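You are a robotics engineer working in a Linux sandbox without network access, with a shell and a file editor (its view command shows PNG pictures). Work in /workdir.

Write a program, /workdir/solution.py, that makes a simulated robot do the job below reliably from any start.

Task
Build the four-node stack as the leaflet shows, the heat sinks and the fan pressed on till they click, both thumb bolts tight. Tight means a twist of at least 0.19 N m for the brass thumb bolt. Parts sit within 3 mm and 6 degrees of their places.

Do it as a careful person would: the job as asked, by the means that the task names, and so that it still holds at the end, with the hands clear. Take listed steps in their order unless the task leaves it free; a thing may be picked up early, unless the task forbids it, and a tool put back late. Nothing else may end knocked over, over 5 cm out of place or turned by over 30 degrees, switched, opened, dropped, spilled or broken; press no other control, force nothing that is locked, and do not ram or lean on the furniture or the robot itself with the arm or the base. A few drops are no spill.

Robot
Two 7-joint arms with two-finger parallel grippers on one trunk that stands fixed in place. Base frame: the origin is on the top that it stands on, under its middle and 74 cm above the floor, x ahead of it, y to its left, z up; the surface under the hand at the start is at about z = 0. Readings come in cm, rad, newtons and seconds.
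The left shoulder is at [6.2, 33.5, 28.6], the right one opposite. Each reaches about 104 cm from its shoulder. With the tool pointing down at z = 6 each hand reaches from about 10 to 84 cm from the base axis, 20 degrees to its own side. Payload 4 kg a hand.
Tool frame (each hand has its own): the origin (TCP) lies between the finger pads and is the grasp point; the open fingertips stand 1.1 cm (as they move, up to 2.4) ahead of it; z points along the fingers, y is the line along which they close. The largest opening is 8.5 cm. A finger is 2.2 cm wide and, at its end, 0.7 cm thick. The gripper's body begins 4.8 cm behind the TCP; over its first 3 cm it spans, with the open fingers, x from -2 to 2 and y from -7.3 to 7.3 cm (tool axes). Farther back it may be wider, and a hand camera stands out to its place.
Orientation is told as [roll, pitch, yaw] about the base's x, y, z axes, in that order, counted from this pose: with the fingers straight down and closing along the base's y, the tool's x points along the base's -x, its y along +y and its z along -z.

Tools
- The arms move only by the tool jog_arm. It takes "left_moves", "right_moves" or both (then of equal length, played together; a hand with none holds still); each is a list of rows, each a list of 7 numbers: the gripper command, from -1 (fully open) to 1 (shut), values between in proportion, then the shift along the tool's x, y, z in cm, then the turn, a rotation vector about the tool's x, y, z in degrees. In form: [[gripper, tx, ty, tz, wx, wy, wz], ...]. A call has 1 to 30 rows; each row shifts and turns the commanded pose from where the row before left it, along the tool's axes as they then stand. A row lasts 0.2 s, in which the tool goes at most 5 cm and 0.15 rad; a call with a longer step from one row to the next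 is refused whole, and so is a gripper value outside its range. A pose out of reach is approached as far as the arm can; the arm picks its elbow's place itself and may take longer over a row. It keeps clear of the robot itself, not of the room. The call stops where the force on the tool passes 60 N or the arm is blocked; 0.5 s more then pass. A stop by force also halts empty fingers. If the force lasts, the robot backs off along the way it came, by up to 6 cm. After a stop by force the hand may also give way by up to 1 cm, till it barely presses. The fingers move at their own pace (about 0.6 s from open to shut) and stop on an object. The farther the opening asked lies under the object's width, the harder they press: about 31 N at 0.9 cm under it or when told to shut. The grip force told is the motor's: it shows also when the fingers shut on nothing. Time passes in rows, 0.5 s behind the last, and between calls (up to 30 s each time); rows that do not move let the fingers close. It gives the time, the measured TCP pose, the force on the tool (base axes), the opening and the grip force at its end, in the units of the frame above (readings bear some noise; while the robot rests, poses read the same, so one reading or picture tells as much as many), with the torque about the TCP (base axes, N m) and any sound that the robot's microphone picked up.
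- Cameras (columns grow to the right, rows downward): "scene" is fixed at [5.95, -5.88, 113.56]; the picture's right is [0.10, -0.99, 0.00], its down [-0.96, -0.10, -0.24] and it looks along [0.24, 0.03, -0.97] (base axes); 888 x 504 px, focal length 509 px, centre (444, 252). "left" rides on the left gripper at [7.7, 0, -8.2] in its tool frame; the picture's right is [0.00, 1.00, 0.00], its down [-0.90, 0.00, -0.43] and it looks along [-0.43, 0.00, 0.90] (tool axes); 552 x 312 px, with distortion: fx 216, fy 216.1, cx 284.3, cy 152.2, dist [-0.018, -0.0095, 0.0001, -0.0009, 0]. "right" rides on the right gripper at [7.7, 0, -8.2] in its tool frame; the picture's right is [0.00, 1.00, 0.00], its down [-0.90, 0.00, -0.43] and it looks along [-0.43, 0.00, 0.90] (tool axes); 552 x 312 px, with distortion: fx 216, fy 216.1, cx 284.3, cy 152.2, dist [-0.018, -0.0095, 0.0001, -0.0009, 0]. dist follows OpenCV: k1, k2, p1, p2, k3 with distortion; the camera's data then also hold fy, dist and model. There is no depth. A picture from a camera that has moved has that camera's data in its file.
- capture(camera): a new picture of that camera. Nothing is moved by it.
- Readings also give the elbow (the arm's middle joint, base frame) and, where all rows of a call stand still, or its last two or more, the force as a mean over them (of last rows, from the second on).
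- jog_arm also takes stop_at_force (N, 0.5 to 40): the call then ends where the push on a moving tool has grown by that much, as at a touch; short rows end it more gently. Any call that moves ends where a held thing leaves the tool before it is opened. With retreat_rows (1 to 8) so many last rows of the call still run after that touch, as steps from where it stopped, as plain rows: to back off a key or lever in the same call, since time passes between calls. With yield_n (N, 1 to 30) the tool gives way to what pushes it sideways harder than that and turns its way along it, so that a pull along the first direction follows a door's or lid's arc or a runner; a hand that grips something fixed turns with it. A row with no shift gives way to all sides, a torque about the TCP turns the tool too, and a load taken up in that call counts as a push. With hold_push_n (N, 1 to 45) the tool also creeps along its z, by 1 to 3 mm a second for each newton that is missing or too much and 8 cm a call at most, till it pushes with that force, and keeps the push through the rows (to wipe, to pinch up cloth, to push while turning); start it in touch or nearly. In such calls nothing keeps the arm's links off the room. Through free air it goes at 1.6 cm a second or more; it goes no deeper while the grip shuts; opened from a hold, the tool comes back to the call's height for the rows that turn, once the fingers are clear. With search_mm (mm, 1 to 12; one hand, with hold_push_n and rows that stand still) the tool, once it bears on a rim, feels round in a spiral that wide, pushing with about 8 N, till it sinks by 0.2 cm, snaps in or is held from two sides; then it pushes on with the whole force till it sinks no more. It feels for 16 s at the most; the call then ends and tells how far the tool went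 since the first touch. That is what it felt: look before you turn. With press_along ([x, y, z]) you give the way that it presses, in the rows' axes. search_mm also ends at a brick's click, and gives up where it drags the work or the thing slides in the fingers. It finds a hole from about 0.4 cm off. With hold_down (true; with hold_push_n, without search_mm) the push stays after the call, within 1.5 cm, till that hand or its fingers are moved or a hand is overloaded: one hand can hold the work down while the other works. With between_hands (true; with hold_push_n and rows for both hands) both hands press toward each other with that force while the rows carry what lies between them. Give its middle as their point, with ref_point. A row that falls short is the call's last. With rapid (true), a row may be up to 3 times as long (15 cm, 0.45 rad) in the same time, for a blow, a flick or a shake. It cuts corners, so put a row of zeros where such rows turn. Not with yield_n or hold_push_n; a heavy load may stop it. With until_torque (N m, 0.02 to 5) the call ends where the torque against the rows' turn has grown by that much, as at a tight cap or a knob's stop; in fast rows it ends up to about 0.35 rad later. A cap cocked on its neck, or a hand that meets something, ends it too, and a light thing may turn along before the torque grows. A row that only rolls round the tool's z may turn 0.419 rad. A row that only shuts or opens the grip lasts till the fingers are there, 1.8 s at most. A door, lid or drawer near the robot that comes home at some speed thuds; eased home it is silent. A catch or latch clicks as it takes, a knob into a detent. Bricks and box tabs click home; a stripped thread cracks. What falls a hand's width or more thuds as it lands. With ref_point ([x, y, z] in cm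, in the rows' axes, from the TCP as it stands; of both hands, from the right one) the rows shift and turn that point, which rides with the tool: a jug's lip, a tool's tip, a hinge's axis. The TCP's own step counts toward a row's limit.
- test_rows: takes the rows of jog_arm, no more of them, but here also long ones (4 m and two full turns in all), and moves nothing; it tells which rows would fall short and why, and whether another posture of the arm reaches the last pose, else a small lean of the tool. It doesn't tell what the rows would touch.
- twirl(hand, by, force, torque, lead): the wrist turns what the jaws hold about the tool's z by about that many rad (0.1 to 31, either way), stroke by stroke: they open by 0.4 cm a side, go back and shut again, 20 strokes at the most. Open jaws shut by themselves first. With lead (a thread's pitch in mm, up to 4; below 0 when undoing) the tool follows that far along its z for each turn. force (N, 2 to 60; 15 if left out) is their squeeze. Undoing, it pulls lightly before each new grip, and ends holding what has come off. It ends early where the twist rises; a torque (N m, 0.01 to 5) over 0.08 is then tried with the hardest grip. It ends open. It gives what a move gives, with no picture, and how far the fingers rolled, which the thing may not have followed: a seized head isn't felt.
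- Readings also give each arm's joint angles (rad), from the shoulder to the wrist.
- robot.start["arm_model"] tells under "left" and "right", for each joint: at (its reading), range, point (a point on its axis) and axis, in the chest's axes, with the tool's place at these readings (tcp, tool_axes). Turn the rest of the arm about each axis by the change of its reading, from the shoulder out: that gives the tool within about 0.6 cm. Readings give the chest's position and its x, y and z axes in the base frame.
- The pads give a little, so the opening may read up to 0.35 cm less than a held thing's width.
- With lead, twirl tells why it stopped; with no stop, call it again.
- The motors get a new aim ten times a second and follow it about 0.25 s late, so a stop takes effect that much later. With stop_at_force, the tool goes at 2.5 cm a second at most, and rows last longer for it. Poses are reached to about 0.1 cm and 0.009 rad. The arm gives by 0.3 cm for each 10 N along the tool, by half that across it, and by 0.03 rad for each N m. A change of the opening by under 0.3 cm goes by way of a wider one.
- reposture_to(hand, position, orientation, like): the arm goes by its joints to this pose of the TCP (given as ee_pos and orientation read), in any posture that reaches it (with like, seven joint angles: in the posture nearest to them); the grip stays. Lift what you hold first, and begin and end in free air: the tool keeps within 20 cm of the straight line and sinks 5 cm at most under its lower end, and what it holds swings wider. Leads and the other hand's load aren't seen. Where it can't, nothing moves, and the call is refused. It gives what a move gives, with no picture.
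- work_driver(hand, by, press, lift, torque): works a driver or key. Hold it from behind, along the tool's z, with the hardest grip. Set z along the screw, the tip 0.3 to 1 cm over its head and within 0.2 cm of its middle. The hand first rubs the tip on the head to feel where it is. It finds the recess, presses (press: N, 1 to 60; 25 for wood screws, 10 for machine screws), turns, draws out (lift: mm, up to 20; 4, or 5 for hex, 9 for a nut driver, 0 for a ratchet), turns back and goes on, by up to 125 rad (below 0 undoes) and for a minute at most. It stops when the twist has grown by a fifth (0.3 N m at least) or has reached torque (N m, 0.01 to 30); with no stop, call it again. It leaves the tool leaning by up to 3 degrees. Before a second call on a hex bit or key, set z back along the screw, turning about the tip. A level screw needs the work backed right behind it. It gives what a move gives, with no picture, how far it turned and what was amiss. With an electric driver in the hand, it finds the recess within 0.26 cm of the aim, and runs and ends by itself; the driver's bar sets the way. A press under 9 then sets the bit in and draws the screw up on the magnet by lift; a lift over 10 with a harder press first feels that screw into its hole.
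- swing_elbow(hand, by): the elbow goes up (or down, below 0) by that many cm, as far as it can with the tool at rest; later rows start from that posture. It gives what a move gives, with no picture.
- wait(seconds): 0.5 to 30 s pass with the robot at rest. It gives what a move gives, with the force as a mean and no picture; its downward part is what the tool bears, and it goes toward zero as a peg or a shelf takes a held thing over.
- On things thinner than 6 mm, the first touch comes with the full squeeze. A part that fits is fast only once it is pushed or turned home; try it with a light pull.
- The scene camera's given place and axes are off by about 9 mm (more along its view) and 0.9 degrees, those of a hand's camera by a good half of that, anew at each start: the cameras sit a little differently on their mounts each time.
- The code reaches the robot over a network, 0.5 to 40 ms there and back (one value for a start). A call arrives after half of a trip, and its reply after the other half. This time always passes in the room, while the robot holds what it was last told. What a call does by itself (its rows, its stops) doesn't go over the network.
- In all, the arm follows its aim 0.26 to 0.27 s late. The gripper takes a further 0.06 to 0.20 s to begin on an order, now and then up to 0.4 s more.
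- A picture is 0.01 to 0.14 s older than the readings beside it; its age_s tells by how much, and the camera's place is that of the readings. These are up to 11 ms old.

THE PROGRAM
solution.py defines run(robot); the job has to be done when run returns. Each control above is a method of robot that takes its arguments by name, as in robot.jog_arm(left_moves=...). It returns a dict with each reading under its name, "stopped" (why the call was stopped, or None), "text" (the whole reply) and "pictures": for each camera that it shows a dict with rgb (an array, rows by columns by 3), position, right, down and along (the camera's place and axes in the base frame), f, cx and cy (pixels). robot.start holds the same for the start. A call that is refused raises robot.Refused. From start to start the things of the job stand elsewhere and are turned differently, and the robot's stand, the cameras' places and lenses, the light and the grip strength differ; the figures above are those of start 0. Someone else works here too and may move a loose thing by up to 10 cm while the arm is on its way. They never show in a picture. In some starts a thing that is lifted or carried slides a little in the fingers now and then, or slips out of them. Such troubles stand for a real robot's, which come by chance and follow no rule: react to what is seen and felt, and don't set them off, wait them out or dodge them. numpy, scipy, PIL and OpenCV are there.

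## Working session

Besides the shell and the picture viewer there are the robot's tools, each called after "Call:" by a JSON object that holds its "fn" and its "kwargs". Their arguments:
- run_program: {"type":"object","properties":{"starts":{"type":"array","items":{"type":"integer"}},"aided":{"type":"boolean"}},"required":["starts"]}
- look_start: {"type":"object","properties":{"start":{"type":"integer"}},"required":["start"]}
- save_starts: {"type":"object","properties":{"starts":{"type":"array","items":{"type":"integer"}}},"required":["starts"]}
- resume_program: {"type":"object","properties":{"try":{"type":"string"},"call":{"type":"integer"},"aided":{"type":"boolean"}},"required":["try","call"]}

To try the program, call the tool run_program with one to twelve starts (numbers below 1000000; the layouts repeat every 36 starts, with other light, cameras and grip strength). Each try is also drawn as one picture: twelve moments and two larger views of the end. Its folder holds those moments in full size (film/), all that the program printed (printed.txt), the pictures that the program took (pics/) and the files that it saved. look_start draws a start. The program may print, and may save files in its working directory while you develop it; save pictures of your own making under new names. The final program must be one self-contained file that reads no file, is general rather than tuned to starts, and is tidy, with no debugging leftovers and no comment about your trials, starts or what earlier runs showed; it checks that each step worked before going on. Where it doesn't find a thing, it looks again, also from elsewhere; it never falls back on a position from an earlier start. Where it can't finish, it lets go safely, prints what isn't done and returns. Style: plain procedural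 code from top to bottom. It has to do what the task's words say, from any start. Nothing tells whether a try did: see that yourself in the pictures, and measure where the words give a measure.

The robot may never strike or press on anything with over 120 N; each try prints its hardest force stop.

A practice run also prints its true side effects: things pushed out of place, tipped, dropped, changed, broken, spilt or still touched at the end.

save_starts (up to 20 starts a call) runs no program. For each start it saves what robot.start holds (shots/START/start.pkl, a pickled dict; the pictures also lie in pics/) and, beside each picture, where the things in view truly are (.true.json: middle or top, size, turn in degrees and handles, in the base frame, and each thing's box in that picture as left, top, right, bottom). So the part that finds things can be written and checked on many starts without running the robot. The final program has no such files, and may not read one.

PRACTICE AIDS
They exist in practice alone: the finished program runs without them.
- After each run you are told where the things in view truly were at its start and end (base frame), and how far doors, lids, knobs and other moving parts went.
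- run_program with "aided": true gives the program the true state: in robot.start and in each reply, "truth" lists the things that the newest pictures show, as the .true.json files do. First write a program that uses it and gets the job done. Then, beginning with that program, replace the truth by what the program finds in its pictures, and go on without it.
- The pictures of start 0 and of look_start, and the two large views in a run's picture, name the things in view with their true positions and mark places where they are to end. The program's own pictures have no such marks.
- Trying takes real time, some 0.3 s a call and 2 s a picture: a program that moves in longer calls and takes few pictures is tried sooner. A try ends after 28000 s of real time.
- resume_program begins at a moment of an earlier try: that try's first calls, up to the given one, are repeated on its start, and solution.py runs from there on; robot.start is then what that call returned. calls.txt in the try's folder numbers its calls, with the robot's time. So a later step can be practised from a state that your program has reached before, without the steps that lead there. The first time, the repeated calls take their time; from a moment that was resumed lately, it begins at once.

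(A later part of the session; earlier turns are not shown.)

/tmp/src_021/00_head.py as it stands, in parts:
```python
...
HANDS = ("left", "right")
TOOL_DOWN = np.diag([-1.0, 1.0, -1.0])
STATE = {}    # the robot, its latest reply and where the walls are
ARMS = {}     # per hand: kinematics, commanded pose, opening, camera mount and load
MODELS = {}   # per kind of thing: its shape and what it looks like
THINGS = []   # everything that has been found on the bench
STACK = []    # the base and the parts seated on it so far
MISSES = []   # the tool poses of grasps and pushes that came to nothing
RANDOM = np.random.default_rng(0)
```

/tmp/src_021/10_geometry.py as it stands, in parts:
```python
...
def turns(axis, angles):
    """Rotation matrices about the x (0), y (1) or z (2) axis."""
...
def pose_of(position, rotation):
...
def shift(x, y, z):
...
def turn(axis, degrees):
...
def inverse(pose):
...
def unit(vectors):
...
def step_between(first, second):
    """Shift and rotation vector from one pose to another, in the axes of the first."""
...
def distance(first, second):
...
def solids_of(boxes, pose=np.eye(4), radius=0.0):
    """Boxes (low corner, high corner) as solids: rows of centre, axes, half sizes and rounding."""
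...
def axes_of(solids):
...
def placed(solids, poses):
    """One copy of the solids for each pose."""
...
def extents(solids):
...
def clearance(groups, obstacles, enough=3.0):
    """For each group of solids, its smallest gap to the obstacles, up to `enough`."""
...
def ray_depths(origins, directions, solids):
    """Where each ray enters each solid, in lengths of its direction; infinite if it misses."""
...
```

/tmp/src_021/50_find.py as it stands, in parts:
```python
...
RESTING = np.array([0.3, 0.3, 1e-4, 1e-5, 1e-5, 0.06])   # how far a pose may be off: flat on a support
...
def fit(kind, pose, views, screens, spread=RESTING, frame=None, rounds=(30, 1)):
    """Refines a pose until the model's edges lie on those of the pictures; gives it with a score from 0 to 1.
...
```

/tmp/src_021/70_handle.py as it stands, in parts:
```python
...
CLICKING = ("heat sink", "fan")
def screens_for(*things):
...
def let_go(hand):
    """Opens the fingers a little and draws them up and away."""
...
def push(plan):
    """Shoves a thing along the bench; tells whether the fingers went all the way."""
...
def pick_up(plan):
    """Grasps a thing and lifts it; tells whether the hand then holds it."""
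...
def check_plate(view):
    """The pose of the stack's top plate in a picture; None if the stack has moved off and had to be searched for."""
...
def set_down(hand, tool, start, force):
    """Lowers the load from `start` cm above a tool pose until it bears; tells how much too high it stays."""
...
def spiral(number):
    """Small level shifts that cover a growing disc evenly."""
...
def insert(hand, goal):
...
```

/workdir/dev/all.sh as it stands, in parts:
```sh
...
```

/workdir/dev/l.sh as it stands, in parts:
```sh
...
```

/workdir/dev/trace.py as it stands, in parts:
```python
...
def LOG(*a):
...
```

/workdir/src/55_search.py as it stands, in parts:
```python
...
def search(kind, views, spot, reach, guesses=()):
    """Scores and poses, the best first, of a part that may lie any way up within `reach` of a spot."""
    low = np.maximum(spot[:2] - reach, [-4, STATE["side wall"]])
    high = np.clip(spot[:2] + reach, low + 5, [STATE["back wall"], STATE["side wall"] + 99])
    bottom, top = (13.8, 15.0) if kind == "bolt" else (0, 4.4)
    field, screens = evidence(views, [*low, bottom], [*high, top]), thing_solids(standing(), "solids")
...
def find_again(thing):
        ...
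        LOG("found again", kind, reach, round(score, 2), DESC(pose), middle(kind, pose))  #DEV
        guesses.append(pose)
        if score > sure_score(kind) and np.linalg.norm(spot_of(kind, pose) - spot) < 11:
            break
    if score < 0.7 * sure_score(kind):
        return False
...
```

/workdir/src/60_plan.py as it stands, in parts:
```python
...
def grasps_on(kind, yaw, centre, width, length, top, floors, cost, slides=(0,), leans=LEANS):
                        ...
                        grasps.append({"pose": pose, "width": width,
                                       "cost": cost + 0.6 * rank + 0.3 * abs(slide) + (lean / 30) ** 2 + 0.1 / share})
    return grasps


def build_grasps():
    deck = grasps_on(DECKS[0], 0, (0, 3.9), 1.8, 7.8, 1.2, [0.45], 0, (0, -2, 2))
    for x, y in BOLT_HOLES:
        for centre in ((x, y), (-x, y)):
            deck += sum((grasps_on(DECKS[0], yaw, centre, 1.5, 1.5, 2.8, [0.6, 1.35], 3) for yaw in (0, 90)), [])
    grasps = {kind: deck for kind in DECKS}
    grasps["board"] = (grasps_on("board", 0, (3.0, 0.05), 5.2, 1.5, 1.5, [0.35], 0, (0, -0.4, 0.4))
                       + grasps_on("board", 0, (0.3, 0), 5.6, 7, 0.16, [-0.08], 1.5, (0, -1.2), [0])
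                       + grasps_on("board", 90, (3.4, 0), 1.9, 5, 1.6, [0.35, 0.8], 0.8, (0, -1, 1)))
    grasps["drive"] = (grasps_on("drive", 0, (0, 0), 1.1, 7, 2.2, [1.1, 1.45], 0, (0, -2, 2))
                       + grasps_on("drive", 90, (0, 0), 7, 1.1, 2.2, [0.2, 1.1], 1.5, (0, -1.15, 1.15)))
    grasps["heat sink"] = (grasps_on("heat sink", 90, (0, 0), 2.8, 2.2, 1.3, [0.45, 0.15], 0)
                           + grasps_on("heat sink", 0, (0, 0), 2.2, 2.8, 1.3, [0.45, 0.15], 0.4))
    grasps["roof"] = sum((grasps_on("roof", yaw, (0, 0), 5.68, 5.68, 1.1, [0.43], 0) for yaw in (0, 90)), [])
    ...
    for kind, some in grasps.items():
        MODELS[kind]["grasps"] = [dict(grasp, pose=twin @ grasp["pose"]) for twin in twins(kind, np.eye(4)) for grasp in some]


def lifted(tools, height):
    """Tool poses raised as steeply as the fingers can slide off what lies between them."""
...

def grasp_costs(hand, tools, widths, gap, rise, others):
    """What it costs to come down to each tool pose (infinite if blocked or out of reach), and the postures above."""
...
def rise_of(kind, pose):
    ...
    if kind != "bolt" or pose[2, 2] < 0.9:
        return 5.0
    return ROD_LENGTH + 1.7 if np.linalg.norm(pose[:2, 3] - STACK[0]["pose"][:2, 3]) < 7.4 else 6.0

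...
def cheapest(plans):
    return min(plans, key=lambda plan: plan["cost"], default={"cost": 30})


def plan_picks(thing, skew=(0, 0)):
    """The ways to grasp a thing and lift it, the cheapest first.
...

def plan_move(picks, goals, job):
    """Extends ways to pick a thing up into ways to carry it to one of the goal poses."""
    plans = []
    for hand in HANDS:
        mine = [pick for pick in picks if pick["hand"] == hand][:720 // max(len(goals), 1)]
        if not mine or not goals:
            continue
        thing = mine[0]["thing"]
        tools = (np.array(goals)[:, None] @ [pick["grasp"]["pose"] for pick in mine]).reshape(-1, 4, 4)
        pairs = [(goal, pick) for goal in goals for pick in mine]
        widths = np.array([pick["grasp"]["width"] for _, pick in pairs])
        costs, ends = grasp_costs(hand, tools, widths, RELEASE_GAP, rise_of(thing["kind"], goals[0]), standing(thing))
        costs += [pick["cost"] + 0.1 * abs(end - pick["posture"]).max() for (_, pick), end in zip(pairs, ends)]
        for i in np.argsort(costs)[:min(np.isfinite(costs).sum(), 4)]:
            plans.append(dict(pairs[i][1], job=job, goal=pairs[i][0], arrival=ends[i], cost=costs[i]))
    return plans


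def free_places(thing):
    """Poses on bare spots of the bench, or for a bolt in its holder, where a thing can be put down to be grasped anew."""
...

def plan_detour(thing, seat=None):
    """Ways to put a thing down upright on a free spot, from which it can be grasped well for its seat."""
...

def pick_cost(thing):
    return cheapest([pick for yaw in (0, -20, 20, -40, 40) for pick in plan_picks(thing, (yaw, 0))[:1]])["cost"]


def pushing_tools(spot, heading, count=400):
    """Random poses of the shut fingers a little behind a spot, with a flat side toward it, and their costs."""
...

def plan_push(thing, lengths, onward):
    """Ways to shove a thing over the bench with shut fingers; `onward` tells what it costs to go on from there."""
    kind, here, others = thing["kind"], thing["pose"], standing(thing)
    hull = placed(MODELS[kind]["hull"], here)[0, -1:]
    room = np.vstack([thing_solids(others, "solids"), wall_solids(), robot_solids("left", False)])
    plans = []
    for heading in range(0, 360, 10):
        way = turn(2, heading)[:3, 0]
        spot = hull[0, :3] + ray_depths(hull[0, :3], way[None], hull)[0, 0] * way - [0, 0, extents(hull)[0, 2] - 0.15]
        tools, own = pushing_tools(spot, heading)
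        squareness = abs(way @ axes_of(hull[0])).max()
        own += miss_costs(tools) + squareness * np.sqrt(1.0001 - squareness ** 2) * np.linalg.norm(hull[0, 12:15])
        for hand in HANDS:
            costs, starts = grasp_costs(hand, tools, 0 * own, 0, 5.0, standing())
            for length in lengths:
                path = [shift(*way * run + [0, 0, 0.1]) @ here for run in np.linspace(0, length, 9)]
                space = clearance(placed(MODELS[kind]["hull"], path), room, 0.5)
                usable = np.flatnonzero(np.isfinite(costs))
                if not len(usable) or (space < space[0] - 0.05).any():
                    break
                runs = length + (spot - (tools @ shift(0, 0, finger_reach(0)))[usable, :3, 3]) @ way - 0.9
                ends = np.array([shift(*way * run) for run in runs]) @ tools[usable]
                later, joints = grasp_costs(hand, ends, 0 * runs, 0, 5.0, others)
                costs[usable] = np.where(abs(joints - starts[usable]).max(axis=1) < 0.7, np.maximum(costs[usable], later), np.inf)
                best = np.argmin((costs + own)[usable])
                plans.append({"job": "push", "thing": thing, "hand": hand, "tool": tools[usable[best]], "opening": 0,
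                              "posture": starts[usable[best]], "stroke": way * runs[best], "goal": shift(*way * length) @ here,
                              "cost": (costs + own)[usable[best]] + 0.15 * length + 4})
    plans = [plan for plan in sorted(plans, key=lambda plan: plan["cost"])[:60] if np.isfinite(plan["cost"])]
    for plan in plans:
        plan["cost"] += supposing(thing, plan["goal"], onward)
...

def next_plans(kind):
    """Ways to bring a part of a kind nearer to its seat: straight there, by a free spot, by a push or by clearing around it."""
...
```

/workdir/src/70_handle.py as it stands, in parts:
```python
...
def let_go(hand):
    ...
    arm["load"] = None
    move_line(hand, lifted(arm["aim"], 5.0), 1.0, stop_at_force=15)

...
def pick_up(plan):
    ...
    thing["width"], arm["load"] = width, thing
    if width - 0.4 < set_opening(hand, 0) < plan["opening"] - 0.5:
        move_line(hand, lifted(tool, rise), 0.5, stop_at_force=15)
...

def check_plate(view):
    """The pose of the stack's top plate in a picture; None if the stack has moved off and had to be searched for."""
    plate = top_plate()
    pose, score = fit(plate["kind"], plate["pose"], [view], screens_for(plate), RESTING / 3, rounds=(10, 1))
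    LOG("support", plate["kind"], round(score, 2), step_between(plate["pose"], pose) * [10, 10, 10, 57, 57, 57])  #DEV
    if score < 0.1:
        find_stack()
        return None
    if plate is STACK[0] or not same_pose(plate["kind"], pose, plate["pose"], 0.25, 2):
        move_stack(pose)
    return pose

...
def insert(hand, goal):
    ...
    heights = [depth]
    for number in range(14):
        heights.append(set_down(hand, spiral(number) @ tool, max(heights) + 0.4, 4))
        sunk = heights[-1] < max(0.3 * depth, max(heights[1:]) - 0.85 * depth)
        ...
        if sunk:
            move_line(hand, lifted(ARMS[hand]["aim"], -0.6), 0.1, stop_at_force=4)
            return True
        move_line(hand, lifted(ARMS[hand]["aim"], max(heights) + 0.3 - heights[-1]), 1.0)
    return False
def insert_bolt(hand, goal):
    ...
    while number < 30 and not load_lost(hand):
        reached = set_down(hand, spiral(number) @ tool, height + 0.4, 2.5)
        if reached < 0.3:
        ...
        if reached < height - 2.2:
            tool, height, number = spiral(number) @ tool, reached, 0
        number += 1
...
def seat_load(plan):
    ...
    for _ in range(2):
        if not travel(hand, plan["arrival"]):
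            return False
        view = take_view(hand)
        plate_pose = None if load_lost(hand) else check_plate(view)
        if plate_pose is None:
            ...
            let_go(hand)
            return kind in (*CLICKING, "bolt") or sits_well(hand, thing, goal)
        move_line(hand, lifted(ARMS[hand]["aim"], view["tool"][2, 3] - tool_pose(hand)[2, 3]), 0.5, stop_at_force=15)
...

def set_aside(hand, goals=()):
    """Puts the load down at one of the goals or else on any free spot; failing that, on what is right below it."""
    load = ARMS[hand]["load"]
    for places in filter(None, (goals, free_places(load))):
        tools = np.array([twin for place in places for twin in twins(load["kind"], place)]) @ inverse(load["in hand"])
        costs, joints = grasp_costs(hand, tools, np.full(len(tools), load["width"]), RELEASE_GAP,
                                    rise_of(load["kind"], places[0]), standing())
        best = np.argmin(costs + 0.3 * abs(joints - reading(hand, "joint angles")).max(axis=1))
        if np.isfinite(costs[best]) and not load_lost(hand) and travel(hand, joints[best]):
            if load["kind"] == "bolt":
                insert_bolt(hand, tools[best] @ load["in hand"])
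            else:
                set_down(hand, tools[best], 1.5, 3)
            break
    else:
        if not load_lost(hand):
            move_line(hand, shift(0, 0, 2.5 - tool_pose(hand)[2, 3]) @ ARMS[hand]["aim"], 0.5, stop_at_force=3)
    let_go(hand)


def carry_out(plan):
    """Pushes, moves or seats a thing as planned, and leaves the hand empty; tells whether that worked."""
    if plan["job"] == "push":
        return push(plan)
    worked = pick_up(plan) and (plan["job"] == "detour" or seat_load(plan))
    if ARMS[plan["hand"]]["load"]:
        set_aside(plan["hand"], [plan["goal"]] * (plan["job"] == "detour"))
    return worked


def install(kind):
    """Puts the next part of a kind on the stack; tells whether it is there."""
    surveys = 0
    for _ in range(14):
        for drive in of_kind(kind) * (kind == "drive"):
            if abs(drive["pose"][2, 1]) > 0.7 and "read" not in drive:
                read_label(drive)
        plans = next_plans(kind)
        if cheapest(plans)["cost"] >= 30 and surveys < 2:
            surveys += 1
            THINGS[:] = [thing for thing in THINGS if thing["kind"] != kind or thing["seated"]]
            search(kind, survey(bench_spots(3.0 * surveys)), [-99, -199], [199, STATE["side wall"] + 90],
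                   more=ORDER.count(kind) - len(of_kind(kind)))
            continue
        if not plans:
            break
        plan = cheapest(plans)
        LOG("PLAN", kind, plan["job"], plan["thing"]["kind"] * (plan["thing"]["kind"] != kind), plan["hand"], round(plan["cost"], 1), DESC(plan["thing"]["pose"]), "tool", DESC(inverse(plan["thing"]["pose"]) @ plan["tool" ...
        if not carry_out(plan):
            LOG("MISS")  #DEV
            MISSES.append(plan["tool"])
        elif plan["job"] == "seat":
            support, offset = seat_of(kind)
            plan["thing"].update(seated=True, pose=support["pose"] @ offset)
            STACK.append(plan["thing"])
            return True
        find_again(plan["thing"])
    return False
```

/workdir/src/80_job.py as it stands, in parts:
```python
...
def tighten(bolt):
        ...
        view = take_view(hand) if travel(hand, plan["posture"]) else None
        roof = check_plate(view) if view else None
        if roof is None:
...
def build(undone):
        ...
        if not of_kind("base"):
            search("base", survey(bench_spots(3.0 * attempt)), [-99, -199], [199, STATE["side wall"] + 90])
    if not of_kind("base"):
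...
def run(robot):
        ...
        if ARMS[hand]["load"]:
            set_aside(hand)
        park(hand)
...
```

View /workdir/viz/a.png

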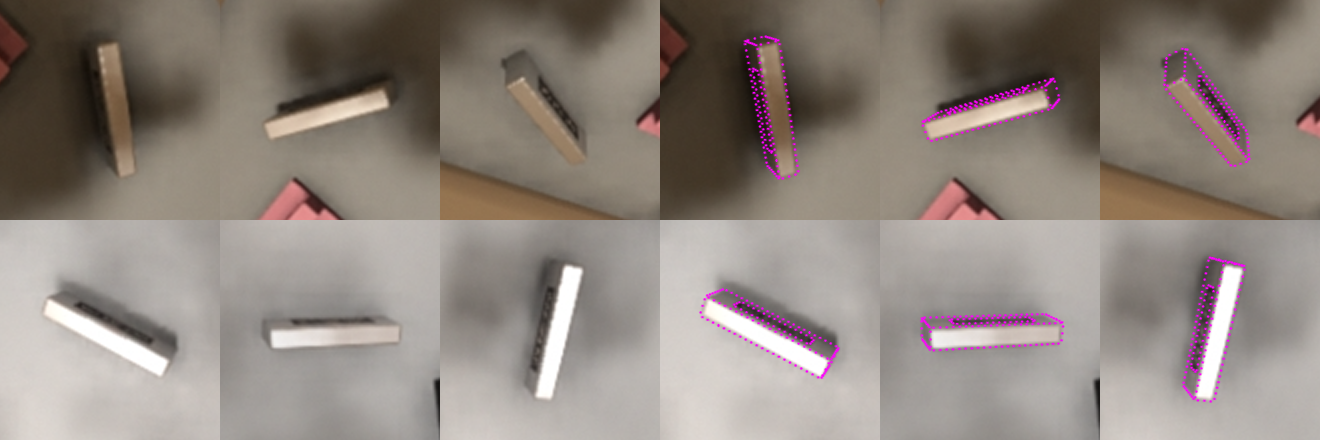

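```bash
cd /workdir; cat > /tmp/e.py <<'E'
import sys; sys.path.insert(0,'dev'); from sub import *
sub('55_','''    low = np.maximum(spot[:2] - reach, [-4, STATE["side wall"]])
    high = np.clip(spot[:2] + reach, low + 5, [STATE["back wall"], STATE["side wall"] + 99])
''','''    first, last = np.array([[-4, STATE["side wall"]], [STATE["back wall"], STATE["side wall"] + 99]])
    low, high = np.clip(spot[:2] - reach, first, last - 5), np.clip(spot[:2] + reach, first + 5, last)
''')
sub('55_','''        guesses.append(pose)
''','''        guesses.append(pose)
        if thing["sure"] and same_pose(kind, pose, guesses[0], 0.7, 10):
            score *= 1.7
''')
sub('60_','''(lean / 30) ** 2 + 0.1 / share})
    return grasps
''','''0.1 / share})
    return grasps


def tumbling_grasps(kind, axes):
    """Slanting grasps over each edge of a block, whose fingers stay clear of the bench on both faces opposite."""
    centre, half = MODELS[kind]["hull"][0, :3], MODELS[kind]["hull"][0, 12:15]
    grasps = []
    for frame in Rotation.create_group("O").as_matrix().round():
        long, wide, high = abs(frame).T @ half
        for lean in (33, 45, 57) if frame[axes, 1].any() else ():
            way = turn(1, lean)[:3, 2]
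            tip = np.minimum(0.8 * way, np.array([long, 9, high]) - 0.17 - 1.1 * way[::-1])
            pose = pose_of(centre, frame) @ shift(*tip) @ turn(1, lean) @ shift(0, 0, -finger_reach(2 * wide))
            grasps.append({"pose": pose, "width": 2 * wide, "cost": 1.5})
    return grasps
''')
sub('60_','''for twin in twins(kind, np.eye(4)) for grasp in some]
''','''for twin in twins(kind, np.eye(4)) for grasp in some]
    for kind, axes in (("drive", [0]), ("heat sink", [0, 1, 2]), ("fan", [0, 1])):
        MODELS[kind]["grasps"] += tumbling_grasps(kind, axes)
''')
put('60_','grasp_costs','''def tool_margins(hand, tools, spans, rise, others):
    """The free space beside the fingers and around the hand on the way down to each tool pose.

    `spans` holds for each the narrowest and the widest opening.
    """
    knobs = [solids_of([np.tile(middle("bolt", one["pose"]), 2)], radius=1.25) for one in others if one["kind"] == "bolt"]
    room = np.vstack([thing_solids(others, "solids"), *knobs, wall_solids(), robot_solids(hand, False)])
    spans, near, far = np.broadcast_to(spans, (len(tools), 2)), np.zeros(len(tools)), np.zeros(len(tools))
    for span in np.unique(spans, axis=0):
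        mine = (spans == span).all(axis=1)
        fingers, body = finger_solids(*span), hand_solids(span[1])
        near[mine] = np.min([clearance(placed(fingers, lifted(tools[mine], height)), room, 0.4) for height in (0, 2)], axis=0)
        near[mine] -= clearance(placed(fingers, tools[mine]), bench_solids(-0.15)) < 0
        far[mine] = np.min([clearance(placed(body, lifted(tools[mine], height)), np.vstack([room, bench_solids()]), 2.0)
                            for height in (0, rise / 2, rise)], axis=0)
    return near, far


def grasp_costs(hand, tools, spans, rise, others):
    """What it costs to come down to each tool pose (infinite if blocked or out of reach), and the postures above."""
    costs, starts = np.full(len(tools), np.inf), np.zeros((len(tools), 7))
    usable = np.flatnonzero(points_down(tools))
    joints, found = postures(hand, *[lifted(tools[usable], height) for height in (rise, rise / 2, -0.4)])
    usable, joints = usable[found], joints[:, found]
    near, far = tool_margins(hand, tools[usable], np.broadcast_to(spans, (len(tools), 2))[usable], rise, others)
    lean = np.degrees(np.arccos(np.minimum(-tools[usable, 2, 2], 1)))
    slack = (ARMS[hand]["limits"] - abs(joints)).min(axis=(0, 2))
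    cost = 12 * (0.4 - near) ** 2 + 0.8 * (2.0 - far) + (lean / 42) ** 2 + 3 * np.maximum(0.3 - slack, 0) + abs(joints[0, :, 2])
    costs[usable], starts[usable] = np.where((near > 0.03) & (far > 0.3), cost, np.inf), joints[0]
    return costs, starts
''')
sub('60_','''def tool_margins(''','''def points_down(tools):
    return (tools[..., 2, 2] < -0.3) & (abs(tools[..., 2, 1]) < 0.65)


def tool_margins(''')
put('60_','plan_picks','''def plan_picks(thing, askew=0):
    """The ways to grasp a thing and lift it, the cheapest first.

    In `askew` more random tries the hand comes turned and tilted, and the squeeze brings the thing in line.
    """
    kind, others = thing["kind"], standing(thing)
    above = [shift(0, 0, height) @ thing["pose"] for height in (0.7, 1.5, 2.5)]
    loose = [one for one in others if "grasps" in MODELS[one["kind"]] and not one["seated"]]
    grasps = [grasp for grasp in MODELS[kind]["grasps"] if points_down(thing["pose"] @ grasp["pose"])]
    if not grasps or clearance(placed(MODELS[kind]["solids"], above), thing_solids(loose, "solids")).min() < -0.15:
        return []
    skews = RANDOM.uniform(-1, 1, (askew, 2)) * (RANDOM.random((askew, 2)) < [0.8, 0.5]) * MOST_SKEW.get(kind, (30, 10))
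    yaws, rolls = np.radians(np.r_[np.zeros((len(grasps), 2)), skews]).T
    grasps += [grasps[i] for i in RANDOM.integers(len(grasps), size=askew)]
    poses, widths, own = [np.array([grasp[key] for grasp in grasps]) for key in ("pose", "width", "cost")]
    openings, picks = widths + PICK_GAP + np.ceil(12 * abs(np.sin(yaws)) + 5 * abs(rolls)) / 5, thing["pose"] @ poses
    tips = picks[:, :3, 3] + 2 * picks[:, :3, 2] + np.outer(abs(rolls), [0, 0, 0.3])
    tilts = Rotation.from_rotvec(rolls[:, None] * unit(np.cross(picks[:, :3, 1], [0, 0, 1]))).as_matrix()
    picks[:, :3, :3] = turns(2, yaws) @ tilts @ picks[:, :3, :3]
    picks[:, :3, 3] = tips - 2 * picks[:, :3, 2]
    plans = []
    for hand in HANDS:
        costs, starts = grasp_costs(hand, picks, np.c_[widths, openings], rise_of(kind, thing["pose"]), others)
        costs += own + miss_costs(picks) + 3 * abs(yaws) + 6 * abs(rolls)
        plans += [{"thing": thing, "hand": hand, "grasp": grasps[i], "tool": picks[i], "opening": openings[i],
                   "posture": starts[i], "cost": costs[i]} for i in np.flatnonzero(np.isfinite(costs) & (openings < 8.5))]
    return sorted(plans, key=lambda plan: plan["cost"])
''')
sub('60_','''LEANS = ''','''MOST_SKEW = {"heat sink": (45, 10), "drive": (30, 35), "bolt": (0, 0)}   # yaw and roll in degrees
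LEANS = ''')
put('60_','plan_move','''def plan_move(picks, goals, job):
    """Extends ways to pick a thing up into the best ways to carry it to one of the goal poses."""
    plans = []
    for hand in HANDS:
        mine = {id(pick["grasp"]): pick for pick in picks[::-1] if pick["hand"] == hand}
        mine = sorted(mine.values(), key=lambda pick: pick["cost"])
        if not mine or not len(goals):
            continue
        thing = mine[0]["thing"]
        tools = goals @ np.array([pick["grasp"]["pose"] for pick in mine])[:, None]
        pairs = np.argwhere(points_down(tools))[:1200]
        widths, costs, starts = map(np.array, zip(*[(pick["grasp"]["width"], pick["cost"], pick["posture"]) for pick in mine]))
        release, ends = grasp_costs(hand, tools[tuple(pairs.T)], widths[pairs[:, :1]] + [0, RELEASE_GAP],
                                    rise_of(thing["kind"], goals[0]), standing(thing))
        costs = costs[pairs[:, 0]] + release + 0.1 * abs(ends - starts[pairs[:, 0]]).max(axis=1)
        for i in np.argsort(costs)[:min(np.isfinite(costs).sum(), 5)]:
            plans.append(dict(mine[pairs[i, 0]], job=job, goal=goals[pairs[i, 1]], arrival=ends[i], cost=costs[i]))
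    return plans
''')
put('60_','free_places','''def attitudes(kind):
    """The ways to put a part down: upright, then on a side or so tilted that it sinks upright, then upside down."""
    if kind == "bolt":
        return [twins(kind, np.eye(4)), twins(kind, turn(0, 86))]
    tilts = (-90, 90) if kind in (*SMALL_PARTS, "fan") else (-60, -35, 35, 60)
    return [[np.eye(4)], [turn(axis, tilt) for axis in range(2 - (kind == "drive")) for tilt in tilts], [turn(0, 180)]]


def free_places(thing, ways):
    """Poses on bare spots of the bench, or for an upright bolt in its holder, where a thing can be put down."""
    kind, side = thing["kind"], STATE["side wall"]
    if kind == "bolt" and ways[0][2, 2] > 0.9:
        holes = [holder["pose"] @ shift(x, 0, HOLDER_FLOOR) for holder in of_kind("holder") for x in (-2.5, 2.5)]
        holes = [hole for hole in holes if all(one is thing or distance(hole, one["pose"]) > 1 for one in of_kind(kind))]
        return np.reshape([hole @ way for hole in holes for way in ways], (-1, 4, 4))
    room = np.vstack([thing_solids(standing(thing)), wall_solids(), robot_solids("left", False)])
    rests = [laid(kind, way) for way in ways]
    poses = np.array([shift(x, y, 0) @ turn(2, yaw) @ rests[i % len(rests)] for i, (x, y, yaw) in
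                      enumerate(RANDOM.uniform([10, side + 8, 0], [STATE["back wall"] - 24, side + 82, 360], (3000, 3)))])
    space = clearance(placed(MODELS[kind]["hull"], poses), room, 3.0)
    cramped = np.maximum(28 - np.linalg.norm(poses[:, :2, 3] - ARMS["right"]["points"][0, :2], axis=1), 0)
    space -= 0.075 * cramped * (space > 1)
    best = np.argsort(-space, kind="stable")[:100]
    return poses[best[space[best] > 0.5]]
''')
put('60_','plan_detour','''def move_cost(thing, goals):
    return cheapest(plan_move(plan_picks(thing), goals, "detour"))["cost"] if len(goals) else 0


def plan_detour(thing, onward=()):
    """Ways to put a thing down on a free spot, upright if that can be done, from which it can be carried onward."""
    picks, plans = plan_picks(thing, 4000), []
    for stage, ways in enumerate(attitudes(thing["kind"]) if picks else []):
        goals = free_places(thing, ways)
        for plan in plan_move(picks, goals, "detour"):
            plan["cost"] += 2 + 4 * stage + supposing(thing, plan["goal"], lambda one: move_cost(one, onward))
            plans.append(plan)
        if cheapest(plans)["cost"] < 14 + 6 * stage:
            break
        onward = goals if len(goals) else onward
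    return plans
''')
put('60_','pick_cost','''def pick_cost(thing):
    return cheapest(plan_picks(thing, 600))["cost"]
''')
put('60_','pushing_tools','''def pushing_tools(spot, heading, choices):
    """Poses of the shut fingers behind a spot; each choice holds two leans, a twist, and how far back and aside."""
    along, across, twist = np.radians(choices[:, :3]).T
    rotations = turns(2, np.radians(heading)) @ turns(1, along) @ turns(0, across) @ turns(2, twist) @ TOOL_DOWN
    tools = np.tile(np.eye(4), (len(choices), 1, 1))
    tools[:, :3, :3], tools[:, :3, 3] = rotations, spot - choices[:, 3:] @ turn(2, heading)[:3, :2].T
    tools[:, 2, 3] += abs(rotations[:, 2]) @ [1.1, 0.8, 0]
    return tools @ shift(0, 0, -finger_reach(0))


def best_pushing_tools(hand, thing, spot, heading, length):
    """Narrows random pushing poses down to those with the most room, and gives them with their strokes."""
    low, high = np.array([[-55, -45, -180, 1.0, -0.4], [55, 45, 180, 2.6, 0.4]])
    choices, way = RANDOM.uniform(low, high, (240, 5)), turn(2, heading)[:3, 0]
    for scatter in (0.08, 0.05, 0.03, 0.015):
        tools, strokes = pushing_tools(spot, heading, choices), np.outer(length + choices[:, 3] - 0.9, way)
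        ends = np.array([shift(*stroke) for stroke in strokes]) @ tools
        margins = [tool_margins(hand, poses, (0, 0), 5.0, others)
                   for poses, others in ((tools, standing()), ((tools + ends) / 2, standing(thing)), (ends, standing(thing)))]
        near, far = np.min(margins, axis=0)
        merit = np.minimum(4 * near, far) - 2 * ~postures(hand, tools, ends)[1]
        order = np.argsort(0.4 * abs(np.sin(np.radians(2 * choices[:, 2]))) + np.hypot(*choices[:, :2].T) / 150 - merit)[:10]
        if merit.max() < -12 * scatter + 0.3 or merit[order].min() > 1.5:
            break
        choices = np.clip(np.repeat(choices[order], 10, axis=0) + RANDOM.normal(0, scatter, (100, 5)) * (high - low), low, high)
    order = order[merit[order] > 0.25]
    return tools[order], strokes[order]
''')
put('60_','plan_push','''def plan_push(thing, lengths, onward):
    """Ways to shove a thing over the bench with shut fingers; `onward` tells what it costs to go on from there."""
    kind, here = thing["kind"], thing["pose"]
    hull = placed(MODELS[kind]["hull"], here)[0, -1:]
    room = np.vstack([thing_solids(standing(thing), "solids"), wall_solids(), robot_solids("left", False)])
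    plans = []
    for heading in range(0, 360, 10):
        way = turn(2, heading)[:3, 0]
        spot = hull[0, :3] + ray_depths(hull[0, :3], way[None], hull)[0, 0] * way - [0, 0, extents(hull)[0, 2] - 0.15]
        squareness = abs(way @ axes_of(hull[0])).max()
        own = 4 + squareness * np.sqrt(1.0001 - squareness ** 2) * np.linalg.norm(hull[0, 12:15])
        runs = np.arange(0, max(lengths) + 0.1, 0.75)
        space = clearance(placed(MODELS[kind]["hull"], [shift(*way * run + [0, 0, 0.1]) @ here for run in runs]), room, 0.5)
        free, some = [length for length in lengths if space[runs <= length].min() > space[0] - 0.05], []
        for hand in HANDS:
            for length in free:
                tools, strokes = best_pushing_tools(hand, thing, spot, heading, length)
                costs, starts = grasp_costs(hand, tools, (0, 0), 5.0, standing())
                if not np.isfinite(costs).any():
                    break
                some += [{"job": "push", "thing": thing, "hand": hand, "tool": tool, "opening": 0, "posture": start,
                          "stroke": stroke, "length": length, "cost": cost}
                         for tool, stroke, start, cost in zip(tools, strokes, starts, costs + own + miss_costs(tools))]
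        later = {length: supposing(thing, shift(*way * length) @ here, onward) + 0.15 * length for length in free if some}
        for plan in some:
            plan["cost"] += min(cost + 5 * (length > plan["length"]) for length, cost in later.items() if length >= plan["length"])
            plan["goal"] = shift(*way * plan["length"]) @ here  #DEV
        plans += [plan for plan in some if np.isfinite(plan["cost"])]
    return plans
''')
put('60_','next_plans','''def seat_pose(kind):
    support, offset = seat_of(kind)
    return support["pose"] @ offset


def next_plans(kind):
    """Ways to bring a part of a kind nearer to its seat: straight there, by a free spot, by a push or by clearing around it."""
    seats = seat_pose(kind)[None]
    loose = [thing for thing in THINGS if "grasps" in MODELS[thing["kind"]] and not thing["seated"]]
    wanted = [thing for thing in loose if thing["kind"] == kind]
    plans = [plan for thing in wanted for plan in plan_move(plan_picks(thing), seats, "seat")]
    if cheapest(plans)["cost"] > 4.5:
        plans += [plan for thing in wanted for plan in plan_detour(thing, seats)]
    if cheapest(plans)["cost"] > 11:
        plans += [plan for thing in wanted if rise_of(kind, thing["pose"]) == 5 and pick_cost(thing) > 9
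                  for plan in plan_push(thing, (3, 6, 9, 12), pick_cost)]
    if cheapest(plans)["cost"] >= 30:
        covers = [thing for thing in loose if thing["kind"] == "board" and thing["pose"][2, 3] > 0.3 and not wanted]
        neighbours = [thing for thing in loose if thing["kind"] not in (kind, "bolt")
                      and any(distance(thing["pose"], one["pose"]) < 10 for one in wanted)]
        plans += [plan for thing in covers + neighbours for plan in plan_detour(thing)]
    return plans
''')
E
python /tmp/e.py; cat > dev/plan.py <<'E'
exec(open('/workdir/dev/lib.py').read())
build_part_models();build_fixture_models();t=time.time();build_grasps()
for r in sys.argv[1:]:
    world(r)
    for t in THINGS: t['seated']=False
    STACK[:]=of_kind('base');STACK[0]['seated']=True;out=[];t0=time.time()
    c=stroke_cost(STACK[0]);out.append(f'S{c:.1f}')
    if c>14:
        p=cheapest(plan_push(STACK[0],(1.5,3,4.5),stroke_cost));out.append(f"ROOM {p['cost']:.1f} {p.get('stroke')}")
        if 'goal' in p: STACK[0]['pose']=p['goal'];out.append(f'S{stroke_cost(STACK[0]):.1f}')
    for kind in ORDER:
        sup,off=seat_of(kind);seat=sup['pose']@off;C=[t for t in THINGS if t['kind']==kind and not t['seated']]
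        if not C: th={'kind':kind};THINGS.append(th);out.append(kind[:2]+'?')
        for i in range(6*bool(C)):
            p=cheapest(next_plans(kind))
            if p['cost']>=30: th=C[0];out.append(f"FAIL {kind} {desc(th['pose'])} {p['cost']:.0f}");break
            th=p['thing'];th['pose']=p['goal']
            if p['job']=='push': out.append(f"PUSH {kind[:2]}{p['hand'][0].upper()}{p['cost']:.0f} {p['stroke'][:2].round()} tilt {np.degrees(np.arcsin(p['tool'][2,:2])).round()}")
            elif p['cost']>8.5 or abs(p['tool'][2,1])>.1 and kind!='board': out.append(f"{'*'*(p['job']!='seat')}{th['kind'][:2]}{p['hand'][0].upper()}{p['cost']:.0f}g{p['opening']-p['grasp']['width']:.1f}r{np.degrees(np.arcsin(p['tool'][2,1])):.0f}")
            if p['job']=='seat': break
        th['pose']=seat;th['seated']=True;STACK.append(th)
    print(r,round(time.time()-t0),*out)
E
export OMP_NUM_THREADS=1 OPENBLAS_NUM_THREADS=1; time python dev/plan.py 10_6
```

```text
Traceback (most recent call last):
  File "/workdir/dev/plan.py", line 7, in <module>
    c=stroke_cost(STACK[0]);out.append(f'S{c:.1f}')
  File "/workdir/src/60_plan.py", line 311, in stroke_cost
    return sum(cheapest(plan_strokes(base["pose"] @ shift(*hole, height), of_kind("leaflet")))["cost"] for hole in BOLT_HOLES)
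  File "/workdir/src/60_plan.py", line 311, in <genexpr>
    return sum(cheapest(plan_strokes(base["pose"] @ shift(*hole, height), of_kind("leaflet")))["cost"] for hole in BOLT_HOLES)
                        ~~~~~~~~~~~~^^^^^^^^^^^^^^^^^^^^^^^^^^^^^^^^^^^^^^^^^^^^^^^^^^^^^^^^^
  File "/workdir/src/60_plan.py", line 298, in plan_strokes
    costs, joints = grasp_costs(hand, tools, np.full(len(tools), KNOB_WIDTH), 1.0, 4.0, others)
                    ~~~~~~~~~~~^^^^^^^^^^^^^^^^^^^^^^^^^^^^^^^^^^^^^^^^^^^^^^^^^^^^^^^^^^^^^^^^
TypeError: grasp_costs() takes 5 positional arguments but 6 were given

real	0m1.279s
user	0m1.177s
sys	0m0.035s
```

```bash
cd /workdir; cat > /tmp/e.py <<'E'
import sys; sys.path.insert(0,'dev'); from sub import *
sub('60_','np.full(len(tools), KNOB_WIDTH), 1.0, 4.0, others)','(KNOB_WIDTH, KNOB_WIDTH + 1.0), 4.0, others)')
sub('60_','''    cramped = np.maximum(28 - np.linalg.norm(poses[:, :2, 3] - ARMS["right"]["points"][0, :2], axis=1), 0)
    space -= 0.075 * cramped * (space > 1)
    best = np.argsort(-space, kind="stable")[:100]
''','''    cramped = sum(np.maximum(apart - np.linalg.norm(poses[:, :2, 3] - centre[:2], axis=1), 0)
                  for centre, apart in ((ARMS["right"]["points"][0], 28), (STACK[0]["pose"][:, 3], 22)))
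    best = np.argsort(0.075 * cramped - space + 9 * (space < 0.5), kind="stable")[:100]
''')
sub('70_','''    if width - 0.4 < set_opening(hand, 0) < plan["opening"] - 0.5:''','''    least = width - 0.4 if plan["job"] == "seat" else 0.7
    if least < set_opening(hand, 0) < plan["opening"] - 0.5:''')
put('70_','check_plate','''def check_plate(view):
    """The pose of the stack's top plate in a picture; None if its place is in plain sight and it is not there."""
    plate, screens = top_plate(), screens_for(top_plate())
    pose, score = fit(plate["kind"], plate["pose"], [view], screens, RESTING / 3, rounds=(10, 1))
    LOG("support", plate["kind"], round(score, 2), round(exposure(plate["kind"], plate["pose"], view, screens), 2), step_between(plate["pose"], pose) * [10, 10, 10, 57, 57, 57])  #DEV
    if score < 0.1:
        return None if exposure(plate["kind"], plate["pose"], view, screens) > 0.3 else plate["pose"]
    if plate is STACK[0] or not same_pose(plate["kind"], pose, plate["pose"], 0.25, 2):
        move_stack(pose)
    return pose
''')
put('70_','spiral','''def spiral(tool, number, stretch):
    """One of the level shifts of a tool that cover a growing oval, long in the way that a load can slide."""
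    x, y = 0.06 * np.sqrt(number) * np.array([stretch * np.cos(2.4 * number), np.sin(2.4 * number)])
    return shift(*x * np.cross(tool[:3, 1], [0, 0, 1]) + y * tool[:3, 1] * [1, 1, 0]) @ tool
''')
sub('70_','''    for number in range(14):
        heights.append(set_down(hand, spiral(number) @ tool,''','''    for number in range(11):
        heights.append(set_down(hand, spiral(tool, number, 1.3),''')
sub('70_','''            move_line(hand, lifted(ARMS[hand]["aim"], -0.6), 0.1, stop_at_force=4)
            return True
''','''            return not move_line(hand, lifted(ARMS[hand]["aim"], -0.6), 0.1, stop_at_force=4)
''')
sub('70_','set_down(hand, spiral(number) @ tool, height + 0.4, 2.5)','set_down(hand, spiral(tool, number, 2.0), height + 0.4, 2.5)')
sub('70_','tool, height, number = spiral(number) @ tool, reached, 0','tool, height, number = spiral(tool, number, 2.0), reached, 0')
sub('70_','return kind in (*CLICKING, "bolt") or sits_well','return kind in CLICKING or sits_well')
sub('70_','''        if not travel(hand, plan["arrival"]):
            return False
        view = take_view(hand)
''','''        if load_lost(hand) or not travel(hand, plan["arrival"]):
            return False
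        view = take_view(hand)
''')
put('70_','set_aside','''def set_aside(hand, goals=()):
    """Puts the load down at one of the goals or else on any free spot; failing that, on what is right below it."""
    load = ARMS[hand]["load"]
    for places in [goals] + [free_places(load, ways) for ways in attitudes(load["kind"])]:
        if load_lost(hand) or not len(places):
            continue
        tools, rise = places @ inverse(load["in hand"]), rise_of(load["kind"], places[0])
        costs, joints = grasp_costs(hand, tools, (load["width"], load["width"] + RELEASE_GAP), rise, standing())
        best = np.argmin(costs + 0.3 * abs(joints - reading(hand, "joint angles")).max(axis=1))
        if np.isfinite(costs[best]) and travel(hand, joints[best]):
            if rise > USUAL_RISE:
                insert_bolt(hand, places[best])
            else:
                set_down(hand, tools[best], 1.5, 3)
            break
    else:
        if not load_lost(hand):
            move_line(hand, shift(0, 0, 2.5 - tool_pose(hand)[2, 3]) @ ARMS[hand]["aim"], 0.5, stop_at_force=3)
    let_go(hand)
''')
put('70_','carry_out','''def carry_out(plan):
    """Pushes, moves or seats a thing as planned, and leaves the hand empty; tells whether that worked."""
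    hand = plan["hand"]
    if plan["job"] == "push":
        return push(plan)
    worked = pick_up(plan) and (plan["job"] == "detour" or seat_load(plan))
    if ARMS[hand]["load"]:
        seat_missed = not worked and not load_lost(hand)
        set_aside(hand, [plan["goal"]] * (plan["job"] == "detour"))
        if seat_missed:
            find_stack()
    return worked
''')
put('70_','install','''def install(kind):
    """Puts the next part of a kind on the stack; tells whether it is there."""
    surveys = 0
    for _ in range(22):
        plans = next_plans(kind)
        plan = cheapest(plans)
        if plan["cost"] >= NO_WAY and surveys < 2:
            surveys += 1
            LOG("NOTE survey for", kind, plan["cost"])  #DEV
            search_bench(kind, 3.0 * surveys)
            continue
        if not plans:
            break
        thing, place, seated = plan["thing"], plan["thing"]["pose"], False
        LOG("PLAN", kind, plan["job"] if thing["sure"] else "look", plan["thing"]["kind"] * (plan["thing"]["kind"] != kind), plan["hand"], round(plan["cost"], 1), DESC(plan["thing"]["pose"]), "to " + DESC(plan["goal"]) if plan["job"] != "seat" else "", "tool", DESC(inverse(plan["thing"]["pose"]) @ plan["tool"]), round(plan["opening"], 1), plan.get("stroke", ""))  #DEV
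        if thing["sure"] and carry_out(plan):
            seated = plan["job"] == "seat"
        elif thing["sure"]:
            LOG("MISS")  #DEV
            MISSES.append(plan["tool"])
        if not seated and find_again(thing) and thing["kind"] == kind and kind not in CLICKING:
            seated = same_pose(kind, thing["pose"], seat_pose(kind), 0.25, 4)
        if seated:
            thing.update(seated=True, pose=seat_pose(kind))
            STACK.append(thing)
        if thing["kind"] == "board" and place[2, 3] > 0.3 and distance(place, thing["pose"]) > 5:
            look_under(place)
        if seated:
            return True
    return False
''')
sub('60_','''        return 5.0
''','''        return USUAL_RISE
''')
sub('60_','''MOST_SKEW = ''','''USUAL_RISE = 5.0                    # from this height the hand comes straight down
NO_WAY = 30                         # the cost of what can't be done
MOST_SKEW = ''')
sub('60_','default={"cost": 30}','default={"cost": NO_WAY}')
sub('60_','["cost"] >= 30','["cost"] >= NO_WAY')
sub('60_','thing["pose"]) == 5 and','thing["pose"]) == USUAL_RISE and')
import re
for f in ('60_plan','70_handle'):
    s=open(f'src/{f}.py').read(); s=s.replace('(0, 0), 5.0,','(0, 0), USUAL_RISE,').replace('["aim"], 5.0)','["aim"], USUAL_RISE)'); open(f'src/{f}.py','w').write(s)
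sub('80_','''            search("base", survey(bench_spots(3.0 * attempt)), [-99, -199], [199, STATE["side wall"] + 90])''','''            search_bench("base", 3.0 * attempt)''')
E
python /tmp/e.py; sh dev/l.sh 21_37 "TIGHT|stroke|knob" | sed -E 's/\[[0-9]+ [0-9]+s\] //; s/stroke //; s/False/f/g; s/True/T/g' | tr '\n' ';' | cut -c1-2500; export OMP_NUM_THREADS=1 OPENBLAS_NUM_THREADS=1; time python dev/plan.py 10_6
```

```text
TIGHTEN left 150 2.0 [ 0.79 0.28 0. 1.88 0. 0.98 -2.71];knob (array([ 0.23, -0.17, 1.26]), np.float64(0.06)) (array([-0.09, -0.12, 4.98]), np.float64(0.39));150 f f [-1.4 -0.5 -0.6] 18.2;300 f f [ 0.3 1.2 -0.7] 17.7;450 f f [-3.3 -0.5 -0.8] 17.9;600 f f [ 0.3 -1.1 -3.5] 17.1;750 f f [-4. 1. -0.3] 18.6;900 f f [-0.6 0.3 0.1] 18.2;1050 f f [ 0.3 2.1 -3.4] 18.5;1200 f f [-0.1 0.9 0.3] 18.7;1350 f f [-1.1 3.2 -1.4] 18.4;1500 f f [-1.2 0.7 0.4] 18.6;1650 f f [-0.6 2.7 -0.4] 18.2;1706 f T [ 0.9 -0.3 -0.4] 18.3;1720 T T [ 0.1 0. -0.4] 37.7;1733 T T [ 0.7 -0.3 0.4] 37.4;knob (array([-0.07, -0.12, 0.04]), np.float64(0.4)) (array([-0.28, 0.35, 3.03]), np.float64(0.28));TIGHTEN left 150 2.0 [ 1.12 0.37 0. 1.74 0. 1.03 -2.69];knob (array([-0.2 , -0.38, 2.12]), np.float64(0.13)) (array([-0.37, -0.06, 5.22]), np.float64(0.35));150 f f [-4. 1.7 -0.2] 21.5;300 f f [-2.6 -1. 0.2] 21.7;450 f f [-0.6 -0.4 0.3] 21.9;600 f f [-2.9 0.6 0.6] 22.0;750 f f [-0.6 -0.3 -0.5] 21.7;900 f f [-0.4 0.1 0.4] 21.9;1050 f f [-3.9 0.9 0.1] 21.8;1200 f f [-0.2 -1.4 -2.3] 21.5;1350 f f [ 0.3 -0.2 1. ] 22.2;1500 f f [ 0.7 -0.5 -0.4] 21.4;1650 f f [0.6 0.3 0.7] 21.9;1692 f T [-1.4 1. 0.3] 21.8;1723 T T [0.2 1.1 1.1] 38.4;1723 T T [-0.4 0.3 0.6] 37.9;knob (array([-0.28, -0.19, 0.46]), np.float64(0.33)) (array([-0.23, 0.19, 4.36]), np.float64(0.23));
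10_6 11 S4.0 *drR5g1.2r-7 PUSH heR10 [4. 0.] tilt [-8. 35.]
real	0m12.678s
user	0m11.811s
sys	0m0.159s
```

```bash
cd /workdir; for r in 21_38 21_46; do sh dev/l.sh $r "TIGHT|stroke" | sed -E 's/\[[0-9]+ [0-9]+s\] //; s/stroke //; s/False/f/g; s/True/T/g; s/TIGHTEN.*/TIGHTEN/; s/^[0-9]+ f f \[ ?([^ ]+) ([^ ]+) .*/\1,\2/' | tr '\n' ';' | cut -c1-1200; echo; done; time sh dev/all.sh dev/plan.py
```

```text
TIGHTEN;-0.2,-0.1;-1.8,5.5;-2.6,7.3;-1.3,6.3;0.4,5.9;-0.7,5.5;1.6,4.8;3.,5.1;1.4,6.3;1.8,7.5;1.6,6.3;1.6,6.;1877 f T [0.5 0. 0.5] 12.1;1912 T T [-0.3 -0.1 0.8] 20.6;1917 T T [-0.2 1.7 -0.3] 21.2;TIGHTEN;6 f T [ 0.8 -1. 0.3] 11.2;21 T T [ 0.8 0.1 -0.4] 20.4;40 T T [ 1.5 1. -0.8] 21.1;TIGHTEN;-2.6,2.2;-6.4,-2.4;-7.,-2.9;-0.1,-0.4;3.,0.4;0.,-1.2;-0.7,-2.4;4.3,-0.4;0.9,-1.5;-3.,-1.7;0.7,0.;1702 f T [-1. -1.1 0.7] 12.3;1742 T f [-0.5 -2.6 -0.3] 20.3;1743 f T [-0.1 -0.8 0.1] 12.3;1765 T T [0.1 0.4 1.5] 20.4;1793 T T [-0.5 0.5 0.7] 20.9;

TIGHTEN;0.8,-3.6;1.,-2.8;-0.1,0.3;-1.1,-0.3;1.1,-3.1;-1.3,-0.7;0.8,-3.1;0.9,-1.7;-2.5,0.3;-0.7,0.1;-0.3,-0.2;1700 f T [-1.4 -0.3 -0.1] 28.3;1723 T T [ 1.9 0.1 -0.4] 42.7;1724 T T [-0.3 0.5 -0.4] 42.5;TIGHTEN;0.4,-3.4;-2.3,-2.4;-3.2,-2.2;-0.7,-3.9;-0.8,-4.;-0.1,-4.6;-0.6,-3.4;-1.,-4.1;0.3,-3.3;-0.5,-4.1;0.9,-5.7;1.,-5.7;-0.1,-4.4;1.1,-5.3;1687 f T [-0.2 0.2 -0.1] 28.1;1712 T T [-0.2 0. 0.9] 42.5;1714 T T [ 1. -0.2 -0.2] 43.4;

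9_0 6 S4.0 *drR6g1.8r7
10_1 4 S4.0
9_2 4 S5.2 *drR6g1.2r-10 he?
10_3 3 S4.0
10_4 4 S4.0 *heR7g1.8r9 he?
10_5 11 S4.0 PUSH heR8 [7. 1.] tilt [-16. -33.]
10_6 11 S4.0 *drR5g1.2r-7 PUSH heR10 [4. 0.] tilt [-8. 35.]
10_7 6 S4.0 *heR6g1.6r-7
10_8 23 S4.0 PUSH heR10 [-6. -2.] tilt [-11.  28.] PUSH heL13 [-4.  1.] tilt [-18.  38.] *heL9g2.0r0
10_9 7 S8.2
10_10 23 S32.0 ROOM 10.1 [0.   2.87 0.  ] S5.2
10_11 2 S4.0
10_12 5 S4.6 he?
10_13 8 S4.0
9_19 8 S5.5 *heR7g1.0r-7 PUSH heR10 [-7.  0.] tilt [-20.  28.]
19_14 4 S4.7
19_15 6 S4.4 *drR9g2.6r27 FAIL heat sink [72.93 -63.49 -0.00] yaw 96.4 tilt 0.0 30
19_16 2 S4.0 he?
19_17 7 S8.3
19_18 5 S4.0
19_20 7 S4.0 *drR5g1.2r11 *heR6g1.0r7
19_21 9 S6.8 FAIL heat sink [39.21 -62.56 0.00] yaw 150.5 tilt 0.0 30
19_22 5 S4.0
19_23 29 S4.0 *drR6g1.0r11 *drR6g1.2r12 PUSH heL8 [-11.   0.] tilt [-28.  26.]
19_24 8 S4.0 dr?
19_25 5 S4.0 he? he?
20_26 8 S4.0 *drR6g1.4r-20 *heR9g2.2r10
20_27 10 S4.0 *drR6g1.6r-9 *heR7g1.2r8
20_28 20 S4.0 *drR6g1.2r12 *drR5g1.2r-13
20_29 4 S4.0 he?
20_30 9 S4.0 *heR6g1.0r-6
20_31 10 S4.0 PUSH heL15 [ 4. -1.] tilt [-8. 37.] *heR7g1.2r-7
20_32 4 S4.0
20_33 4 S4.4
20_34 25 S32.0 ROOM 16.2 [5.31 0.94 0.  ] S7.2 *heL6g1.2r8
20_35 8 S4.0 *heR11g2.2r0 *boR9g2.2r-10 he?
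real	3m4.626s
user	5m44.185s
sys	0m5.601s
```

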